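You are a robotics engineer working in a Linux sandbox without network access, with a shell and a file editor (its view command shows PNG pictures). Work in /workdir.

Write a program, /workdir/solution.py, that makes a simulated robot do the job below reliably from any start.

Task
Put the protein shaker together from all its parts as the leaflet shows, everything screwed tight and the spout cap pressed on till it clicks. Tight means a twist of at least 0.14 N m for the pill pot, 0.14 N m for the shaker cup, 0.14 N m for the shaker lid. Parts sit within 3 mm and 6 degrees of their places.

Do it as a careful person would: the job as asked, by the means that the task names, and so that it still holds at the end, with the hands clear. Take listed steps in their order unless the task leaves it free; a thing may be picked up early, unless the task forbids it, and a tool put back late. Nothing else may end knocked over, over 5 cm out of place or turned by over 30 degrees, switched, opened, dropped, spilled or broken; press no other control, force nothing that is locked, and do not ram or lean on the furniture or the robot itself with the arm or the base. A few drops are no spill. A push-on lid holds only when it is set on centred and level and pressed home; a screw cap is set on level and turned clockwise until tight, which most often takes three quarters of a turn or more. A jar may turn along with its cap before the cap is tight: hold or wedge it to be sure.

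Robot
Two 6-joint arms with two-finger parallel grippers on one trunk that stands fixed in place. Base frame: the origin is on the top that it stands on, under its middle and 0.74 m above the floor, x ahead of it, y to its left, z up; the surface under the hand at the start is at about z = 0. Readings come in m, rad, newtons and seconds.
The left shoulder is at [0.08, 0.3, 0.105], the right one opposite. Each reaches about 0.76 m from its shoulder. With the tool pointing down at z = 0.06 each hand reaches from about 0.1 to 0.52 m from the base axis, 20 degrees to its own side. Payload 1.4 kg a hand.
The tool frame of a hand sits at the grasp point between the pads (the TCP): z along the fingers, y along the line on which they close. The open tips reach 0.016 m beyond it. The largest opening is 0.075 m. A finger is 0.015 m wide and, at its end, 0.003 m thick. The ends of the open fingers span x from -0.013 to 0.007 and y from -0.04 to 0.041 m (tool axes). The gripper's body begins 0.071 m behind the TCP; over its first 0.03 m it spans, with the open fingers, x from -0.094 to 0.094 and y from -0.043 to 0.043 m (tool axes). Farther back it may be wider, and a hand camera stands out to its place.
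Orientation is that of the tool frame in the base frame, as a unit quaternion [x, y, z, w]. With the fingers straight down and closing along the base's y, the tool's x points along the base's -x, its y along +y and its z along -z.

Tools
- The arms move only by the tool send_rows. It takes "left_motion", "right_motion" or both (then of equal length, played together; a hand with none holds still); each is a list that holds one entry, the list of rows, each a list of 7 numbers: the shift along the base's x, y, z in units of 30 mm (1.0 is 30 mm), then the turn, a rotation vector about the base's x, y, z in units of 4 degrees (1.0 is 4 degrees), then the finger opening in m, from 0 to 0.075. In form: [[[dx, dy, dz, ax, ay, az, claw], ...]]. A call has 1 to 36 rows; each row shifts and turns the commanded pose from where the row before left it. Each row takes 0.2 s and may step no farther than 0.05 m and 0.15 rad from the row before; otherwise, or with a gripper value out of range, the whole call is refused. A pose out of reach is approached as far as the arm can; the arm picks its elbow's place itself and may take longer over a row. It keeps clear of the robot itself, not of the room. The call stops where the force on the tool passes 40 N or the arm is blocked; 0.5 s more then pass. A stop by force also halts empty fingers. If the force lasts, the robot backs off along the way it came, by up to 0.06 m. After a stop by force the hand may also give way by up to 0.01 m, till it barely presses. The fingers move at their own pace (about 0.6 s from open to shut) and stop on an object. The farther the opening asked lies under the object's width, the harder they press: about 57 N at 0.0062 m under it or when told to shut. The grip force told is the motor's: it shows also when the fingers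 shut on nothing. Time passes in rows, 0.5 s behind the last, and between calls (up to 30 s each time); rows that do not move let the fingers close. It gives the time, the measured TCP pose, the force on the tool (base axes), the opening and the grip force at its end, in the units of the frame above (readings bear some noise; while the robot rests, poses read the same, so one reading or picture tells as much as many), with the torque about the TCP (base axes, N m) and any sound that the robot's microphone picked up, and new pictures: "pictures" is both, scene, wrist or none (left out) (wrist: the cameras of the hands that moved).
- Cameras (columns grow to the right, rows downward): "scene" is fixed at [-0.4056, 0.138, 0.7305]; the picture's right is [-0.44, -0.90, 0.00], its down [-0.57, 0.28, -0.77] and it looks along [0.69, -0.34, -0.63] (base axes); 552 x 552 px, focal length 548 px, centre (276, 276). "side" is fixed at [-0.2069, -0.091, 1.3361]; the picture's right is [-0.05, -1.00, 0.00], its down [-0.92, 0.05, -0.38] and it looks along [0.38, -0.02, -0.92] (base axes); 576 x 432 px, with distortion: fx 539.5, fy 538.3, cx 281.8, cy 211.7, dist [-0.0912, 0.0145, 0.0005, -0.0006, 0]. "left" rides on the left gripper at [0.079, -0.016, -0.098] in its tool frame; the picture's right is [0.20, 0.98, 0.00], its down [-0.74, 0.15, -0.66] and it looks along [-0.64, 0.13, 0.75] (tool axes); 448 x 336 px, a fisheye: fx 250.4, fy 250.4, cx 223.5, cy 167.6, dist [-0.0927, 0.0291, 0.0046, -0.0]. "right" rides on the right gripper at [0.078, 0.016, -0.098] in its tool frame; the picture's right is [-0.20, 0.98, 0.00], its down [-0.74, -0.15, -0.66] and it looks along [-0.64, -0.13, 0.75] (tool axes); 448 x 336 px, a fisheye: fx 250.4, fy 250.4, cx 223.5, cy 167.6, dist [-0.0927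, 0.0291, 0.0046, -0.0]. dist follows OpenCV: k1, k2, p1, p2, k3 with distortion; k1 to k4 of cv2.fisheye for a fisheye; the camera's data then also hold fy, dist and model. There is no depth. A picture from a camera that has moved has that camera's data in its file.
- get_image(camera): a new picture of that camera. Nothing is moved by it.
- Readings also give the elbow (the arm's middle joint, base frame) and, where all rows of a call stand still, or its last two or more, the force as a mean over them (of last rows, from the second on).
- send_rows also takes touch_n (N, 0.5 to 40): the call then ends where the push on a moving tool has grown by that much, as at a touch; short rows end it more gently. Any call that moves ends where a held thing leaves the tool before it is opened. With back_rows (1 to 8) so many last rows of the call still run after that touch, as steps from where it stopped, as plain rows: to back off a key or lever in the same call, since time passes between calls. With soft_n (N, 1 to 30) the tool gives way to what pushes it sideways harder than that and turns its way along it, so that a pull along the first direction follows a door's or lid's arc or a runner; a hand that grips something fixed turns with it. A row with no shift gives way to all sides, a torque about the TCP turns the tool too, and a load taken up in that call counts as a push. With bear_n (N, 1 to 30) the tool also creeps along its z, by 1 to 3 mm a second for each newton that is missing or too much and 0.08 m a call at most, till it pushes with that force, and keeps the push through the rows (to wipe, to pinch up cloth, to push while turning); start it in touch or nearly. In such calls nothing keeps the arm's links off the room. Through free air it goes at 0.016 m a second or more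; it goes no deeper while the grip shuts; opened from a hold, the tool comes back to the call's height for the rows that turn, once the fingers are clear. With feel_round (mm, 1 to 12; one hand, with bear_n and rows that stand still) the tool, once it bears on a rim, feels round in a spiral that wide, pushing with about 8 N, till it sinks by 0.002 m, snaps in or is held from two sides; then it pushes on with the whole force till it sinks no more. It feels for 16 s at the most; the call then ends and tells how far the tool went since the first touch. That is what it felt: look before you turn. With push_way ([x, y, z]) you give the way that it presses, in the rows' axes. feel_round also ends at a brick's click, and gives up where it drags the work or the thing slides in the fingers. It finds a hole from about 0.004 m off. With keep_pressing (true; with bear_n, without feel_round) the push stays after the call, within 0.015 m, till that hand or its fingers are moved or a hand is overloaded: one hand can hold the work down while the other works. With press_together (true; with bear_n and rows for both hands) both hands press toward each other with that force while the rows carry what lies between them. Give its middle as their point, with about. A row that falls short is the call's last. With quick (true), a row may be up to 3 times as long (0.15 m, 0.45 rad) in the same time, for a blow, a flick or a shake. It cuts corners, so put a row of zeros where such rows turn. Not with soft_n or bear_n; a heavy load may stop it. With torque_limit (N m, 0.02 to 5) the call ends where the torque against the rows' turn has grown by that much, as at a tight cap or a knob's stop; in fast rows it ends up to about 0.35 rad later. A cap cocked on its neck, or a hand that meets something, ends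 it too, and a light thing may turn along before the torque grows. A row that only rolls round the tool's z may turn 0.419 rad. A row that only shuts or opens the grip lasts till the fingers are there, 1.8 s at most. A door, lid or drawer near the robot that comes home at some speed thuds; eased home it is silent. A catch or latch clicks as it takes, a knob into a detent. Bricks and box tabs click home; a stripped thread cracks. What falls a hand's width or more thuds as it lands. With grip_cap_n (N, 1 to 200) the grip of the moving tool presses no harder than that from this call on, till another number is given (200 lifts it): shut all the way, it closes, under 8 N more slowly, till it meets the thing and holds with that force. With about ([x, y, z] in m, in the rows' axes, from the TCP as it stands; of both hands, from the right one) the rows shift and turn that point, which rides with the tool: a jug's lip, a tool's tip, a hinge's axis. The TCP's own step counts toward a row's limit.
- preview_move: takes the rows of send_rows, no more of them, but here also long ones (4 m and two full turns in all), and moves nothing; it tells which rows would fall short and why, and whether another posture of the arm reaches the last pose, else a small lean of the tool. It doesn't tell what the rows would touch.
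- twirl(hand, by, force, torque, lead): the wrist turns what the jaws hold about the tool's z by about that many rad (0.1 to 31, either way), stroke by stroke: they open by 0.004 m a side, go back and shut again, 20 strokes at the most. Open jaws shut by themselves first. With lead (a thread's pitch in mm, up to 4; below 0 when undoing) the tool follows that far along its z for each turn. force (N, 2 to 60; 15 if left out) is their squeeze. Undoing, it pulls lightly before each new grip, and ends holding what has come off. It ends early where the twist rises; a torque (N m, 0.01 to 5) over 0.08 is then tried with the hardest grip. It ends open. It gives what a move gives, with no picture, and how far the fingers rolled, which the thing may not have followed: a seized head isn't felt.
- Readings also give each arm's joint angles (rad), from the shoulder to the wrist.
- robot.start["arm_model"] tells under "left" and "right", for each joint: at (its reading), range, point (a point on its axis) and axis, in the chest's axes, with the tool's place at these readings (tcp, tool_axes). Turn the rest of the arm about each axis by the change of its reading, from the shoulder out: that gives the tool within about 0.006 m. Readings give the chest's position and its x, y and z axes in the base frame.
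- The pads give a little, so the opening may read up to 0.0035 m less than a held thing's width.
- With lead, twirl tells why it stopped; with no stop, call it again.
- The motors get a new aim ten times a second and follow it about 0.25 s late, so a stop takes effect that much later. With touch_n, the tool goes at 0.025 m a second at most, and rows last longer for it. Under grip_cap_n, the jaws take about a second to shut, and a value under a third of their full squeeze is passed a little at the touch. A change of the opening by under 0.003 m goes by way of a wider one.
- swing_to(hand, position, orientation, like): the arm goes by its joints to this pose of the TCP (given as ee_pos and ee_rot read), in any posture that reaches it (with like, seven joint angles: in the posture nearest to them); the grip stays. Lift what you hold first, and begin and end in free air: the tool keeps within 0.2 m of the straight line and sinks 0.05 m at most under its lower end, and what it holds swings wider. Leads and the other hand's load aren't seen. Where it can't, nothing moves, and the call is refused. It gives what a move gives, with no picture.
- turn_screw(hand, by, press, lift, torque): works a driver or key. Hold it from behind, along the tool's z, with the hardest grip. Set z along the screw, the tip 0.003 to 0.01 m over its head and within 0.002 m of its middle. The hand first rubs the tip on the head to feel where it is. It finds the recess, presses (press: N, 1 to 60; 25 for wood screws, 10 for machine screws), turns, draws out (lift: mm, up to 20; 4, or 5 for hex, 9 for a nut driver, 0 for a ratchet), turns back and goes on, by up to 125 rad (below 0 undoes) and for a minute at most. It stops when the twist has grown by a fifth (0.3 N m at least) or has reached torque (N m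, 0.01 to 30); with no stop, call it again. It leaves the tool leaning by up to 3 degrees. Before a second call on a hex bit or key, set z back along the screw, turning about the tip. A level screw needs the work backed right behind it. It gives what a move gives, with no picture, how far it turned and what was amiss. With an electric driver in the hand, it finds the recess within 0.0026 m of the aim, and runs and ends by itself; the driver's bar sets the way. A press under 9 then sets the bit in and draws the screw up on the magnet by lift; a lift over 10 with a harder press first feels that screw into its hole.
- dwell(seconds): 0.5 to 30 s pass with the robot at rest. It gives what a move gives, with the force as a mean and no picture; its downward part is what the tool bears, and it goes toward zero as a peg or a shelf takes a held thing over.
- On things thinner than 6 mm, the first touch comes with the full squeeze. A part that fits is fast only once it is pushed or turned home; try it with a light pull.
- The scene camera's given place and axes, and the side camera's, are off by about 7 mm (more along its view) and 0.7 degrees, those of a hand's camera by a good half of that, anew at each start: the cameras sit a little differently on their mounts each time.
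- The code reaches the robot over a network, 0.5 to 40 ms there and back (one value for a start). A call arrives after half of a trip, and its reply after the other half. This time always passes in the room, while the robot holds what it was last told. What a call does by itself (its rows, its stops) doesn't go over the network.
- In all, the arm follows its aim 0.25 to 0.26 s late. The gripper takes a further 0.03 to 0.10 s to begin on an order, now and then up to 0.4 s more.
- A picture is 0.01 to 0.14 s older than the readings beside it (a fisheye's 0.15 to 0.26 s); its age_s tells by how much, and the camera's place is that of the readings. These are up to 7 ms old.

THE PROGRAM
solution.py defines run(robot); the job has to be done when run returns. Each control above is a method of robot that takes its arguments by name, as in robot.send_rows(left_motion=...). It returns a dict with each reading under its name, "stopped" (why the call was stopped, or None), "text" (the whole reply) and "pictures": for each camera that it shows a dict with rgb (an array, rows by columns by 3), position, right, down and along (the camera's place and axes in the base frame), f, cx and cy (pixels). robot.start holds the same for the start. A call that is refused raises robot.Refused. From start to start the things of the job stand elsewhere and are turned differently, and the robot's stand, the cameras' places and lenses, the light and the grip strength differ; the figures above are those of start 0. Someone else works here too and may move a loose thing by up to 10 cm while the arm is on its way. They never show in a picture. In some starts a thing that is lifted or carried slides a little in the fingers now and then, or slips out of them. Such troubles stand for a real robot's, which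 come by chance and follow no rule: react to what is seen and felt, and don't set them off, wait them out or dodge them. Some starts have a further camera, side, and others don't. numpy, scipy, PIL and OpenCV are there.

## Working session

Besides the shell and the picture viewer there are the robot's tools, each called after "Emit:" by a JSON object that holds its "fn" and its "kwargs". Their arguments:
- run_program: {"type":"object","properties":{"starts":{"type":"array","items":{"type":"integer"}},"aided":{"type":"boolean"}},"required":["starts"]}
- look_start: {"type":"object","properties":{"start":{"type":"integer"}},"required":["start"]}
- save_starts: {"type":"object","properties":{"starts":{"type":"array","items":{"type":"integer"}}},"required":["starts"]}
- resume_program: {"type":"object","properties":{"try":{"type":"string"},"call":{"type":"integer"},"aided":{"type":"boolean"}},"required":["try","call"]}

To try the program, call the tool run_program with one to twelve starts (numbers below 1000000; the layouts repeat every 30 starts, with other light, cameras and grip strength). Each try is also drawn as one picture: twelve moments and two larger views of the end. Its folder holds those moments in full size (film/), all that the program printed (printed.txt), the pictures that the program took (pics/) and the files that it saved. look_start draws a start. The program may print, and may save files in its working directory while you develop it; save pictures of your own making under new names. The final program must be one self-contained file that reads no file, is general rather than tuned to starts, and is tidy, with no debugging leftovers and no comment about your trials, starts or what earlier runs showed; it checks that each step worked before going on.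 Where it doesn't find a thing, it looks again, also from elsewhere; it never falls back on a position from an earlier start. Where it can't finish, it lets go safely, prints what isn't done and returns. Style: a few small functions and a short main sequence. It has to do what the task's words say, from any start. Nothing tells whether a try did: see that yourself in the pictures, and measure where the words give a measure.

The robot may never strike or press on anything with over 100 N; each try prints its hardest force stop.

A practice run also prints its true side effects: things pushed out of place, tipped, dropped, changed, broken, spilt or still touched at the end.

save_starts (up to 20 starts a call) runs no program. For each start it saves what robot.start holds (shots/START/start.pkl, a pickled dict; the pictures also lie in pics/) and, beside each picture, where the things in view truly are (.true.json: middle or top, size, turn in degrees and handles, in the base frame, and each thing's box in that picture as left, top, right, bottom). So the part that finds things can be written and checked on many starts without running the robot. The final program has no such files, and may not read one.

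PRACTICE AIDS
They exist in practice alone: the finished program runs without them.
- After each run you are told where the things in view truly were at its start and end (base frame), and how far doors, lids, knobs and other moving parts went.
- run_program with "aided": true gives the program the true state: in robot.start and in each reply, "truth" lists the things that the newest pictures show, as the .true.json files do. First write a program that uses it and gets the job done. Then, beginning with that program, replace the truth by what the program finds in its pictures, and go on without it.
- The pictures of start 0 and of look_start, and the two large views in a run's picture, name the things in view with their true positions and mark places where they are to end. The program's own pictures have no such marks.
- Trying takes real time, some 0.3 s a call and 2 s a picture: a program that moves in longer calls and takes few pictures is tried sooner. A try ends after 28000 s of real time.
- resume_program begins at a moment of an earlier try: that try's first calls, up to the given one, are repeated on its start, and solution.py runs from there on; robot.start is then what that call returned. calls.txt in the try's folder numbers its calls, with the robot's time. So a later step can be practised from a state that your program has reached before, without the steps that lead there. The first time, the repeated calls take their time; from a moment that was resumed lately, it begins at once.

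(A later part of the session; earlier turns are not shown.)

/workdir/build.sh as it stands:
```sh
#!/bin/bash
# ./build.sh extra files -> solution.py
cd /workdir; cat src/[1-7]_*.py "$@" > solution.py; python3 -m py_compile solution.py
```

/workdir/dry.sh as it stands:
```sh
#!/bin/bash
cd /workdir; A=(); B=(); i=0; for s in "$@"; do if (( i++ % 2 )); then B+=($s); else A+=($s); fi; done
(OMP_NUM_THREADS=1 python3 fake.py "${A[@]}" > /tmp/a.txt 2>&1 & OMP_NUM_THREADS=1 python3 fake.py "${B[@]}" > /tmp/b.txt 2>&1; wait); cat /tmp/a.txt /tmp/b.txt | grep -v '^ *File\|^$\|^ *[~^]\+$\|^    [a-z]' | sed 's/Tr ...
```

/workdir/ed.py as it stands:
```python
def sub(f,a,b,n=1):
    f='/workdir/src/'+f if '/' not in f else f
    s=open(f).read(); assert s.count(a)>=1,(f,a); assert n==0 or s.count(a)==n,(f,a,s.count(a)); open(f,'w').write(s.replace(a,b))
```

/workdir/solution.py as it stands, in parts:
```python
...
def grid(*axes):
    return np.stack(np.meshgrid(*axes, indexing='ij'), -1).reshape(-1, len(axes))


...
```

View /workdir/v/a.png

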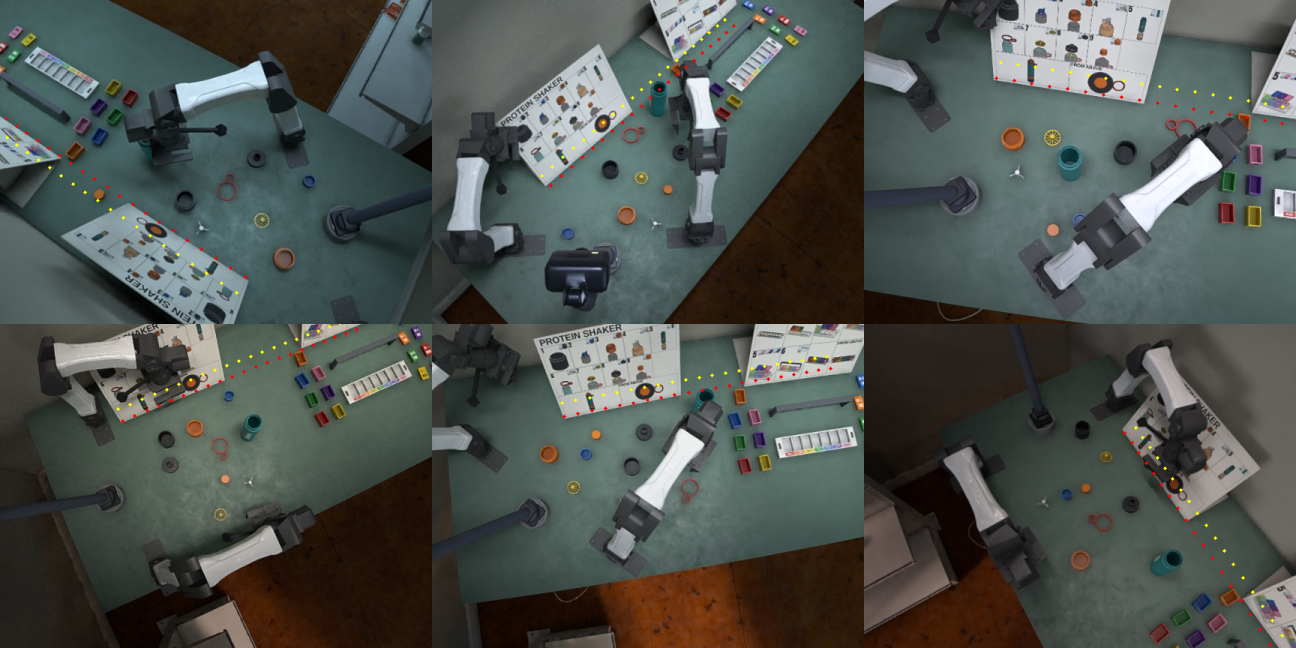

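```bash
cd /workdir && python3 -c "
from ed import sub
sub('4_finding.py','grid([0.02], np.arange(-0.27, -0.6, -0.01), [0.0])','grid([0.05], np.arange(-0.27, -0.52, -0.01), [0.0])')
" && ./build.sh src/dev.py && cp solution.py old/solution_037.py && time ./dry.sh 28 24 2 26 27 7 0 14 | cut -c1-330
```

```text
start 28: shake r0 23; MOVE to [ 400. -175.]; scoop r0 24; MOVE to [ 120. -420.]; scoop r-12 14; pill  r0 11; <r 11 t62 s40> divid r15 19; cup r30 18; <r 18 t60 s60> carry r38 9; mixin r38 19; lid r40 13; <l 26 t60 s90> spout r47 18; ! The shaker is put together.; calls 207 cpu 38
start 2: shake r0 23; MOVE to [ 295. -210.]; scoop r0 20; pill  r30 12; <r 12 t70 s50> divid r0 20; cup r50 11; <r 11 t60 s70> carry r38 19; mixin r38 19; lid r40 15; <r 15 t60 s70> spout r40 20; ! The shaker is put together.; calls 197 cpu 37
start 27: shake r15 11; MOVE to [ 225. -105.]; scoop r8 19; pill  r0 6; <r 6 t70 s60> divid l15 10; cup r30 11; <r 11 t45 s60> carry r30 13; mixin l38 15; lid r40 13; <l 13 t60 s50> spout l47 18; ! The shaker is put together.; calls 197 cpu 40
start 0: shake r0 22; MOVE to [295.  35.]; scoop l0 31; MOVE to [190. 350.]; scoop l-12 18; pill  l0 12; <r 12 t70 s50> divid r15 19; cup r40 15; <r 15 t60 s80> carry r38 19; mixin l38 19; lid r40 13; <r 13 t60 s90> spout l40 20; ! The shaker is put together.; calls 208 cpu 51
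start 24: scoop r0 20; pill  r0 12; <r 12 t70 s60> divid r0 20; cup r50 18; <r 18 t60 s80> carry r38 19; mixin r38 19; lid r40 16; <r 16 t60 s80> spout r40 20; ! The shaker is put together.; calls 186 cpu 27
start 26: scoop r-12 19; pill  r0 10; <r 10 t62 s60> divid r15 19; cup r63 17; <r 18 t60 s60> carry r38 9; mixin r38 19; lid r40 19; <l 19 t60 s90> spout r40 20; ! The shaker is put together.; calls 189 cpu 34
start 7: shake r0 23; MOVE to [365. -35.]; scoop r-12 19; pill  r0 12; <r 12 t70 s60> divid l15 19; cup r30 18; <r 18 t60 s80> carry r38 19; mixin r38 19; lid r40 19; <l 19 t60 s90> spout l47 18; ! The shaker is put together.; calls 197 cpu 40
start 14: shake l0 25; MOVE to [295.  70.]; scoop r-12 13; pill  r15 10; <r 10 t62 s40> divid l15 19; cup r40 9; <r 9 t45 s90> carry l38 6; mixin l38 19; lid l40 15; <l 15 t60 s80> spout l40 20; ! The shaker is put together.; calls 197 cpu 32
real	3m16.014s
user	4m57.844s
sys	0m2.164s
```

Emit:
{"fn": "run_program", "kwargs": {"starts": [16,18,19,22,23,25,27,28], "aided": true}}

```text
start 16: the program ran to its end; ended at 227 s after 80 calls; force stops 0; side effects: shake powder pot is still touched; picture: runs/037_start16/film.png
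truly, at the start (base frame, m): powder pot middle [0.564, 0.114, 0.025], turned 86.0 degrees; powder scoop middle [0.241, -0.068, 0.022], turned -117.0 degrees; pill divider middle [0.211, 0.035, 0.012], turned -99.0 degrees; carry loop middle [0.357, -0.086, 0.004], turned 31.0 degrees; mixing grid middle [0.113, 0.077, 0.01], turned -155.0 degrees; pill pot middle [0.391, 0.051, 0.019], turned 79.0 degrees; shaker cup middle [0.495, 0.013, 0.081], turned 102.0 degrees; shaker lid middle [0.463, -0.163, 0.016], turned 24.0 degrees; spout cap middle [0.364, 0.127, 0.01], turned -167.0 degrees; leaflet middle [0.362, 0.354, 0.133], turned 0.0 degrees; blue day pod middle [0.775, 0.108, 0.014], turned 6.0 degrees; orange day pod middle [0.81, 0.19, 0.014], turned -5.0 degrees; green day pod middle [0.775, 0.026, 0.014], turned -3.0 degrees
truly, at the end (base frame, m): powder pot middle [0.556, 0.115, 0.129], turned 86.0 degrees; powder scoop middle [0.162, -0.136, 0.022], turned -137.0 degrees; pill divider middle [0.211, 0.035, 0.012], turned -99.0 degrees; carry loop middle [0.357, -0.086, 0.004], turned 31.0 degrees; mixing grid middle [0.113, 0.077, 0.01], turned -155.0 degrees; pill pot middle [0.391, 0.051, 0.019], turned 79.0 degrees; shaker cup middle [0.495, 0.013, 0.081], turned 102.0 degrees; shaker lid middle [0.463, -0.163, 0.016], turned 24.0 degrees; spout cap middle [0.364, 0.127, 0.01], turned -167.0 degrees; blue day pod middle [0.775, 0.108, 0.014], turned 6.0 degrees; green day pod middle [0.775, 0.026, 0.014], turned -3.0 degrees; orange day pod middle [0.81, 0.19, 0.014], turned -5.0 degrees; leaflet middle [0.362, 0.354, 0.133], turned 0.0 degrees; red day pod middle [0.775, -0.056, 0.014], turned 4.0 degrees; pink day pod middle [0.845, 0.108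, 0.014], turned 3.0 degrees; purple day pod middle [0.845, 0.026, 0.014], turned -2.0 degrees
#65 PRINT Trouble: no free way for the left arm.
#68 PRINT Trouble: no free way for the left arm.
#71 PRINT Trouble: no free way for the left arm.
#74 PRINT Trouble: no free way for the left arm.
#76 PRINT Trouble: no free way for the left arm.
#78 PRINT Trouble: no free way for the left arm.
#80 PRINT Not done: put on the scoop, put on the pill pot, tighten the pill pot, put on the divider, put on the cup, tighten the cup, put on the carry loop, put on the mi
calls 81 cpu 101

start 18: the program ran to its end; ended at 1092 s after 618 calls; force stops 0; side effects: none; picture: runs/037_start18/film.png
truly, at the start (base frame, m): powder pot middle [0.166, -0.085, 0.025], turned 16.0 degrees; powder scoop middle [0.257, -0.149, 0.022], turned -82.0 degrees; pill divider middle [0.4, -0.025, 0.012], turned -53.0 degrees; carry loop middle [0.152, -0.282, 0.004], turned 95.0 degrees; mixing grid middle [0.452, -0.088, 0.01], turned 177.0 degrees; pill pot middle [0.315, 0.186, 0.019], turned 119.0 degrees; shaker cup middle [0.319, -0.442, 0.081], turned 125.0 degrees; shaker lid middle [0.371, -0.273, 0.016], turned 33.0 degrees; spout cap middle [0.254, -0.03, 0.01], turned 74.0 degrees; blue day pod middle [0.408, -0.525, 0.014], turned -84.0 degrees; green day pod middle [0.326, -0.525, 0.014], turned -93.0 degrees; leaflet middle [0.622, -0.097, 0.133], turned -89.0 degrees; red day pod middle [0.244, -0.525, 0.014], turned -86.0 degrees; orange day pod middle [0.49, -0.56, 0.014], turned -95.0 degrees; pink day pod middle [0.408, -0.595, 0.014], turned -87.0 degrees; purple day pod middle [0.326, -0.595, 0.014], turned -92.0 degrees
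truly, at the end (base frame, m): powder pot middle [0.219, 0.036, 0.025], turned 12.0 degrees; carry loop middle [0.152, -0.282, 0.004], turned 95.0 degrees; mixing grid middle [0.452, -0.088, 0.01], turned 177.0 degrees; pill pot middle [0.219, 0.036, 0.059], turned -94.0 degrees; shaker cup middle [0.219, 0.036, 0.151], turned 34.0 degrees; shaker lid middle [0.371, -0.273, 0.016], turned 33.0 degrees; spout cap middle [0.254, -0.03, 0.01], turned 74.0 degrees; red day pod middle [0.244, -0.525, 0.014], turned -86.0 degrees; green day pod middle [0.326, -0.525, 0.014], turned -93.0 degrees; yellow day pod middle [0.244, -0.595, 0.014], turned -88.0 degrees; blue day pod middle [0.408, -0.525, 0.014], turned -84.0 degrees; purple day pod middle [0.326, -0.595, 0.014], turned -92.0 degrees; pink day pod middle [0.408, -0.595, 0.014], turned -87.0 degrees; orange day pod middle [0.49, -0.56, 0.014], turned -95.0 degrees
#534 PRINT Trouble: the right arm cannot reach.
#550 PRINT Trouble: the right arm cannot reach.
#566 PRINT Trouble: the right arm cannot reach.
#583 PRINT Trouble: the right arm cannot reach.
#599 PRINT Trouble: the right arm cannot reach.
#615 PRINT Trouble: the right arm cannot reach.
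#618 PRINT Not done: put on the carry loop, put on the mixing grid, put on the lid, tighten the lid, put on the spout cap.
calls 619 cpu 187

start 19: the program ran to its end; ended at 1234 s after 441 calls; force stops 0; side effects: none; picture: runs/037_start19/film.png
truly, at the start (base frame, m): powder pot middle [0.218, 0.083, 0.025], turned 94.0 degrees; powder scoop middle [0.325, -0.064, 0.022], turned 85.0 degrees; pill divider middle [0.035, -0.098, 0.012], turned 98.0 degrees; carry loop middle [0.551, -0.253, 0.004], turned -120.0 degrees; mixing grid middle [0.167, -0.096, 0.01], turned -98.0 degrees; pill pot middle [0.243, -0.296, 0.019], turned 148.0 degrees; shaker cup middle [0.316, -0.378, 0.081], turned -74.0 degrees; shaker lid middle [0.401, -0.128, 0.016], turned 159.0 degrees; spout cap middle [0.272, -0.114, 0.01], turned -129.0 degrees; green day pod middle [0.531, -0.424, 0.014], turned -48.0 degrees; red day pod middle [0.473, -0.482, 0.014], turned -41.0 degrees; blue day pod middle [0.589, -0.366, 0.014], turned -39.0 degrees; purple day pod middle [0.581, -0.473, 0.014], turned -47.0 degrees; leaflet middle [0.479, 0.051, 0.133], turned -44.0 degrees; yellow day pod middle [0.523, -0.531, 0.014], turned -43.0 degrees; pink day pod middle [0.639, -0.415, 0.014], turned -42.0 degrees
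truly, at the end (base frame, m): powder pot middle [0.263, -0.036, 0.025], turned 144.0 degrees; pill divider middle [0.035, -0.098, 0.012], turned 98.0 degrees; carry loop middle [0.551, -0.253, 0.004], turned -120.0 degrees; mixing grid middle [0.167, -0.096, 0.01], turned -98.0 degrees; pill pot middle [0.263, -0.036, 0.059], turned -53.0 degrees; shaker cup middle [0.316, -0.378, 0.081], turned -74.0 degrees; shaker lid middle [0.401, -0.128, 0.016], turned 159.0 degrees; spout cap middle [0.272, -0.114, 0.01], turned -129.0 degrees; red day pod middle [0.473, -0.482, 0.014], turned -41.0 degrees; leaflet middle [0.479, 0.051, 0.133], turned -44.0 degrees; green day pod middle [0.531, -0.424, 0.014], turned -48.0 degrees; yellow day pod middle [0.523, -0.531, 0.014], turned -43.0 degrees
#302 PRINT Trouble: the divider is not where it was.
#330 PRINT Trouble: the divider is not where it was.
#358 PRINT Trouble: the divider is not where it was.
#385 PRINT Trouble: the divider is not where it was.
#412 PRINT Trouble: the divider is not where it was.
#440 PRINT Trouble: the divider is not where it was.
#441 PRINT Not done: put on the divider, put on the cup, tighten the cup, put on the carry loop, put on the mixing grid, put on the lid, tighten the lid, put on the spout
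calls 442 cpu 480

start 22: the program ran to its end; ended at 835 s after 492 calls; force stops 0; side effects: none; picture: runs/037_start22/film.png
truly, at the start (base frame, m): powder pot middle [0.207, -0.427, 0.025], turned -138.0 degrees; powder scoop middle [0.231, -0.001, 0.022], turned 17.0 degrees; pill divider middle [0.389, -0.225, 0.012], turned -157.0 degrees; carry loop middle [0.184, -0.106, 0.004], turned 24.0 degrees; mixing grid middle [0.288, -0.206, 0.01], turned 120.0 degrees; pill pot middle [0.362, -0.325, 0.019], turned 23.0 degrees; shaker cup middle [0.488, -0.476, 0.081], turned 165.0 degrees; shaker lid middle [0.526, -0.273, 0.016], turned -29.0 degrees; spout cap middle [0.424, -0.146, 0.01], turned -35.0 degrees; leaflet middle [0.473, 0.031, 0.133], turned -43.0 degrees; green day pod middle [0.602, -0.494, 0.014], turned -48.0 degrees; red day pod middle [0.544, -0.552, 0.014], turned -41.0 degrees; blue day pod middle [0.66, -0.436, 0.014], turned -39.0 degrees; purple day pod middle [0.651, -0.544, 0.014], turned -47.0 degrees; orange day pod middle [0.742, -0.403, 0.014], turned -50.0 degrees; yellow day pod middle [0.593, -0.602, 0.014], turned -43.0 degrees
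truly, at the end (base frame, m): powder pot middle [0.334, -0.14, 0.025], turned -50.0 degrees; powder scoop middle [0.334, -0.14, 0.026], turned -151.0 degrees; pill divider middle [0.33, -0.143, 0.065], turned 137.0 degrees; carry loop middle [0.184, -0.106, 0.004], turned 24.0 degrees; mixing grid middle [0.288, -0.206, 0.01], turned 120.0 degrees; pill pot middle [0.334, -0.14, 0.059], turned -127.0 degrees; shaker cup middle [0.468, -0.205, 0.081], turned -151.0 degrees; shaker lid middle [0.526, -0.273, 0.016], turned -29.0 degrees; spout cap middle [0.424, -0.146, 0.01], turned -35.0 degrees; leaflet middle [0.473, 0.031, 0.133], turned -43.0 degrees; red day pod middle [0.544, -0.552, 0.014], turned -41.0 degrees
#37 PRINT Trouble: the shaker is not where it was.
#140 PRINT Trouble: the right arm cannot reach.
#464 PRINT Trouble: the cup does not go on.
#468 PRINT Trouble: the right arm cannot reach.
#471 PRINT Trouble: no free way for the right arm.
#474 PRINT Trouble: no free way for the right arm.
#477 PRINT Trouble: no free way for the right arm.
#480 PRINT Trouble: no free way for the right arm.
#492 PRINT Not done: put on the cup, tighten the cup, put on the carry loop, put on the mixing grid, put on the lid, tighten the lid, put on the spout cap.
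calls 493 cpu 176

start 23: the program ran to its end; ended at 868 s after 510 calls; force stops 0; side effects: shake divider is still touched; picture: runs/037_start23/film.png
truly, at the start (base frame, m): powder pot middle [0.314, 0.146, 0.025], turned -29.0 degrees; powder scoop middle [0.219, 0.142, 0.022], turned -26.0 degrees; pill divider middle [0.211, 0.236, 0.012], turned -98.0 degrees; carry loop middle [0.187, -0.157, 0.004], turned 39.0 degrees; mixing grid middle [0.411, 0.097, 0.01], turned 79.0 degrees; pill pot middle [0.337, 0.405, 0.019], turned -61.0 degrees; shaker cup middle [0.33, -0.13, 0.081], turned -116.0 degrees; shaker lid middle [0.449, -0.041, 0.016], turned 51.0 degrees; spout cap middle [0.293, -0.041, 0.01], turned -157.0 degrees; blue day pod middle [0.408, -0.325, 0.014], turned -84.0 degrees; green day pod middle [0.326, -0.325, 0.014], turned -93.0 degrees; pink day pod middle [0.408, -0.395, 0.014], turned -87.0 degrees; orange day pod middle [0.49, -0.36, 0.014], turned -95.0 degrees; purple day pod middle [0.326, -0.395, 0.014], turned -92.0 degrees; red day pod middle [0.244, -0.325, 0.014], turned -86.0 degrees; yellow day pod middle [0.244, -0.395, 0.014], turned -88.0 degrees
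truly, at the end (base frame, m): powder pot middle [0.31, 0.145, 0.025], turned -41.0 degrees; powder scoop middle [0.309, 0.144, 0.026], turned 50.0 degrees; pill divider middle [0.316, 0.139, 0.165], turned -134.0 degrees; carry loop middle [0.187, -0.157, 0.004], turned 39.0 degrees; mixing grid middle [0.411, 0.097, 0.01], turned 79.0 degrees; pill pot middle [0.31, 0.145, 0.059], turned 63.0 degrees; shaker cup middle [0.33, -0.13, 0.081], turned -116.0 degrees; shaker lid middle [0.449, -0.041, 0.016], turned 51.0 degrees; spout cap middle [0.293, -0.041, 0.01], turned -157.0 degrees; yellow day pod middle [0.244, -0.395, 0.014], turned -88.0 degrees; red day pod middle [0.244, -0.325, 0.014], turned -86.0 degrees; purple day pod middle [0.326, -0.395, 0.014], turned -92.0 degrees; leaflet middle [0.621, 0.103, 0.133], turned -90.0 degrees; green day pod middle [0.326, -0.325, 0.014], turned -93.0 degrees; pink day pod middle [0.408, -0.395, 0.014], turned -87.0 degrees; blue day pod middle [0.408, -0.325, 0.014], turned -84.0 degrees
#60 PRINT Trouble: the fingers missed the scoop.
#491 PRINT Trouble: the divider does not go on.
#494 PRINT Trouble: no free way for the left arm.
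#497 PRINT Trouble: no free way for the left arm.
#500 PRINT Trouble: no free way for the left arm.
#503 PRINT Trouble: no free way for the left arm.
#506 PRINT Trouble: no free way for the left arm.
#510 PRINT Not done: put on the divider, put on the cup, tighten the cup, put on the carry loop, put on the mixing grid, put on the lid, tighten the lid, put on the spout
calls 511 cpu 193

start 25: the program ran to its end; ended at 1151 s after 735 calls; force stops 0; side effects: none; picture: runs/037_start25/film.png
truly, at the start (base frame, m): powder pot middle [0.204, 0.224, 0.025], turned 51.0 degrees; powder scoop middle [0.288, 0.429, 0.022], turned -73.0 degrees; pill divider middle [0.263, 0.509, 0.012], turned 26.0 degrees; carry loop middle [0.179, 0.102, 0.004], turned 105.0 degrees; mixing grid middle [0.117, 0.478, 0.01], turned 4.0 degrees; pill pot middle [0.169, 0.358, 0.019], turned -61.0 degrees; shaker cup middle [0.205, -0.095, 0.081], turned 122.0 degrees; shaker lid middle [0.349, -0.01, 0.016], turned 153.0 degrees; spout cap middle [0.185, 0.001, 0.01], turned 150.0 degrees; orange day pod middle [0.39, -0.26, 0.014], turned -95.0 degrees; pink day pod middle [0.308, -0.295, 0.014], turned -87.0 degrees; blue day pod middle [0.308, -0.225, 0.014], turned -84.0 degrees; purple day pod middle [0.226, -0.295, 0.014], turned -92.0 degrees; green day pod middle [0.226, -0.225, 0.014], turned -93.0 degrees; caddy handle middle [0.314, -0.5, 0.032], turned -90.0 degrees; leaflet middle [0.528, -0.5, 0.133], turned -90.0 degrees
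truly, at the end (base frame, m): powder pot middle [0.333, 0.202, 0.025], turned 139.0 degrees; powder scoop middle [0.333, 0.202, 0.026], turned 161.0 degrees; pill divider middle [0.335, 0.207, 0.065], turned -34.0 degrees; carry loop middle [0.319, 0.203, 0.218], turned 180.0 degrees; pill pot middle [0.333, 0.202, 0.059], turned 28.0 degrees; shaker cup middle [0.333, 0.202, 0.151], turned 0.0 degrees; shaker lid middle [0.333, 0.202, 0.239], turned 4.0 degrees; spout cap middle [0.333, 0.202, 0.249], turned -149.0 degrees; caddy handle middle [0.314, -0.5, 0.032], turned -90.0 degrees; purple day pod middle [0.226, -0.295, 0.014], turned -92.0 degrees; pink day pod middle [0.308, -0.295, 0.014], turned -87.0 degrees; yellow day pod middle [0.144, -0.295, 0.014], turned -88.0 degrees; green day pod middle [0.226, -0.225, 0.014], turned -93.0 degrees; pill caddy middle [0.188, -0.5, 0.009], turned -90.0 degrees; blue day pod middle [0.308, -0.225, 0.014], turned -84.0 degrees; red day pod middle [0.144, -0.225, 0.014], turned -86.0 degrees
#735 PRINT The shaker is put together.
calls 736 cpu 111

start 27: the program ran to its end; ended at 347 s after 116 calls; force stops 0; side effects: shake scoop is still touched; picture: runs/037_start27/film.png
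truly, at the start (base frame, m): powder pot middle [0.37, -0.07, 0.025], turned 60.0 degrees; powder scoop middle [0.252, 0.048, 0.022], turned -151.0 degrees; pill divider middle [0.245, 0.169, 0.012], turned 105.0 degrees; carry loop middle [0.198, -0.274, 0.004], turned 137.0 degrees; mixing grid middle [0.297, -0.152, 0.01], turned -124.0 degrees; pill pot middle [0.164, -0.175, 0.019], turned 127.0 degrees; shaker cup middle [0.424, -0.142, 0.081], turned -59.0 degrees; shaker lid middle [0.424, -0.26, 0.016], turned 135.0 degrees; spout cap middle [0.208, -0.001, 0.01], turned -12.0 degrees; red day pod middle [0.544, -0.482, 0.014], turned -41.0 degrees; green day pod middle [0.602, -0.424, 0.014], turned -48.0 degrees; blue day pod middle [0.66, -0.366, 0.014], turned -39.0 degrees; leaflet middle [0.492, 0.053, 0.133], turned -49.0 degrees; yellow day pod middle [0.593, -0.531, 0.014], turned -43.0 degrees; purple day pod middle [0.651, -0.473, 0.014], turned -47.0 degrees; pink day pod middle [0.709, -0.415, 0.014], turned -42.0 degrees
truly, at the end (base frame, m): powder pot middle [0.218, -0.106, 0.025], turned 13.0 degrees; powder scoop middle [0.209, 0.11, 0.087], turned -160.0 degrees; pill divider middle [0.245, 0.169, 0.012], turned 105.0 degrees; carry loop middle [0.198, -0.274, 0.004], turned 137.0 degrees; mixing grid middle [0.297, -0.152, 0.01], turned -124.0 degrees; pill pot middle [0.164, -0.175, 0.019], turned 127.0 degrees; shaker cup middle [0.424, -0.142, 0.081], turned -59.0 degrees; shaker lid middle [0.424, -0.26, 0.016], turned 135.0 degrees; spout cap middle [0.208, -0.001, 0.01], turned -12.0 degrees; leaflet middle [0.492, 0.053, 0.133], turned -49.0 degrees
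#54 PRINT Trouble: the scoop is not where it was.
#101 PRINT Trouble: no free way for the right arm.
#104 PRINT Trouble: no free way for the right arm.
#107 PRINT Trouble: no free way for the right arm.
#110 PRINT Trouble: no free way for the right arm.
#113 PRINT Trouble: no free way for the right arm.
#116 PRINT Not done: put on the scoop, put on the pill pot, tighten the pill pot, put on the divider, put on the cup, tighten the cup, put on the carry loop, put on the m
calls 117 cpu 139

start 28: the program ran to its end; ended at 0 s after 0 calls; force stops 0; side effects: none; picture: runs/037_start28/film.png
truly, at the start (base frame, m): powder pot middle [0.43, -0.169, 0.025], turned -105.0 degrees; powder scoop middle [0.05, -0.146, 0.022], turned -63.0 degrees; pill divider middle [0.399, -0.078, 0.012], turned 65.0 degrees; carry loop middle [0.297, -0.187, 0.004], turned -116.0 degrees; mixing grid middle [0.223, -0.064, 0.01], turned -143.0 degrees; pill pot middle [0.193, 0.057, 0.019], turned 23.0 degrees; shaker cup middle [0.496, -0.34, 0.081], turned -72.0 degrees; shaker lid middle [0.188, -0.255, 0.016], turned 73.0 degrees; spout cap middle [0.683, -0.247, 0.01], turned 15.0 degrees; green day pod middle [0.602, -0.494, 0.014], turned -48.0 degrees; red day pod middle [0.544, -0.552, 0.014], turned -41.0 degrees; blue day pod middle [0.66, -0.436, 0.014], turned -39.0 degrees; leaflet middle [0.522, 0.013, 0.133], turned -45.0 degrees; purple day pod middle [0.651, -0.544, 0.014], turned -47.0 degrees; orange day pod middle [0.742, -0.403, 0.014], turned -50.0 degrees; yellow day pod middle [0.593, -0.602, 0.014], turned -43.0 degrees
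truly, at the end (base frame, m): powder pot middle [0.43, -0.169, 0.025], turned -105.0 degrees; powder scoop middle [0.05, -0.146, 0.022], turned -63.0 degrees; pill divider middle [0.399, -0.078, 0.012], turned 65.0 degrees; carry loop middle [0.297, -0.187, 0.004], turned -116.0 degrees; mixing grid middle [0.223, -0.064, 0.01], turned -143.0 degrees; pill pot middle [0.193, 0.057, 0.019], turned 23.0 degrees; shaker cup middle [0.496, -0.34, 0.081], turned -72.0 degrees; shaker lid middle [0.188, -0.255, 0.016], turned 73.0 degrees; spout cap middle [0.683, -0.247, 0.01], turned 15.0 degrees; green day pod middle [0.602, -0.494, 0.014], turned -48.0 degrees; red day pod middle [0.544, -0.552, 0.014], turned -41.0 degrees; blue day pod middle [0.66, -0.436, 0.014], turned -39.0 degrees; leaflet middle [0.522, 0.013, 0.133], turned -45.0 degrees; purple day pod middle [0.651, -0.544, 0.014], turned -47.0 degrees; orange day pod middle [0.742, -0.403, 0.014], turned -50.0 degrees; yellow day pod middle [0.593, -0.602, 0.014], turned -43.0 degrees
# 1 .py", line 1341, in argmax
    return _wrapfunc(a, 'argmax', axis=axis, out=out, **kwds)
    return bound(*args, **kwds)
ValueError: attempt to get argmax of an empty sequence

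calls 1 cpu 10
```

```bash
cd /workdir && wc -l src/*.py && ls runs | tail -20
```

```text
fixes after 036: trim in wind, span check, wide sight_load, lose/traces, gap between leaflets (old/solution_037.py)
   178 src/1_geometry.py
    70 src/2_parts.py
   179 src/3_vision.py
   169 src/4_finding.py
   170 src/5_arm.py
   364 src/6_bench.py
   687 src/7_task.py
    33 src/aided.py
    61 src/dev.py
   245 src/old_task.py
    11 src/x.py
    12 src/y.py
     7 src/z.py
  2186 total
032_start7
033_start7
034_start7
035_start7
036_start10
036_start11
036_start13
036_start14
036_start15
036_start5
036_start6
036_start7
037_start16
037_start18
037_start19
037_start22
037_start23
037_start25
037_start27
037_start28
```

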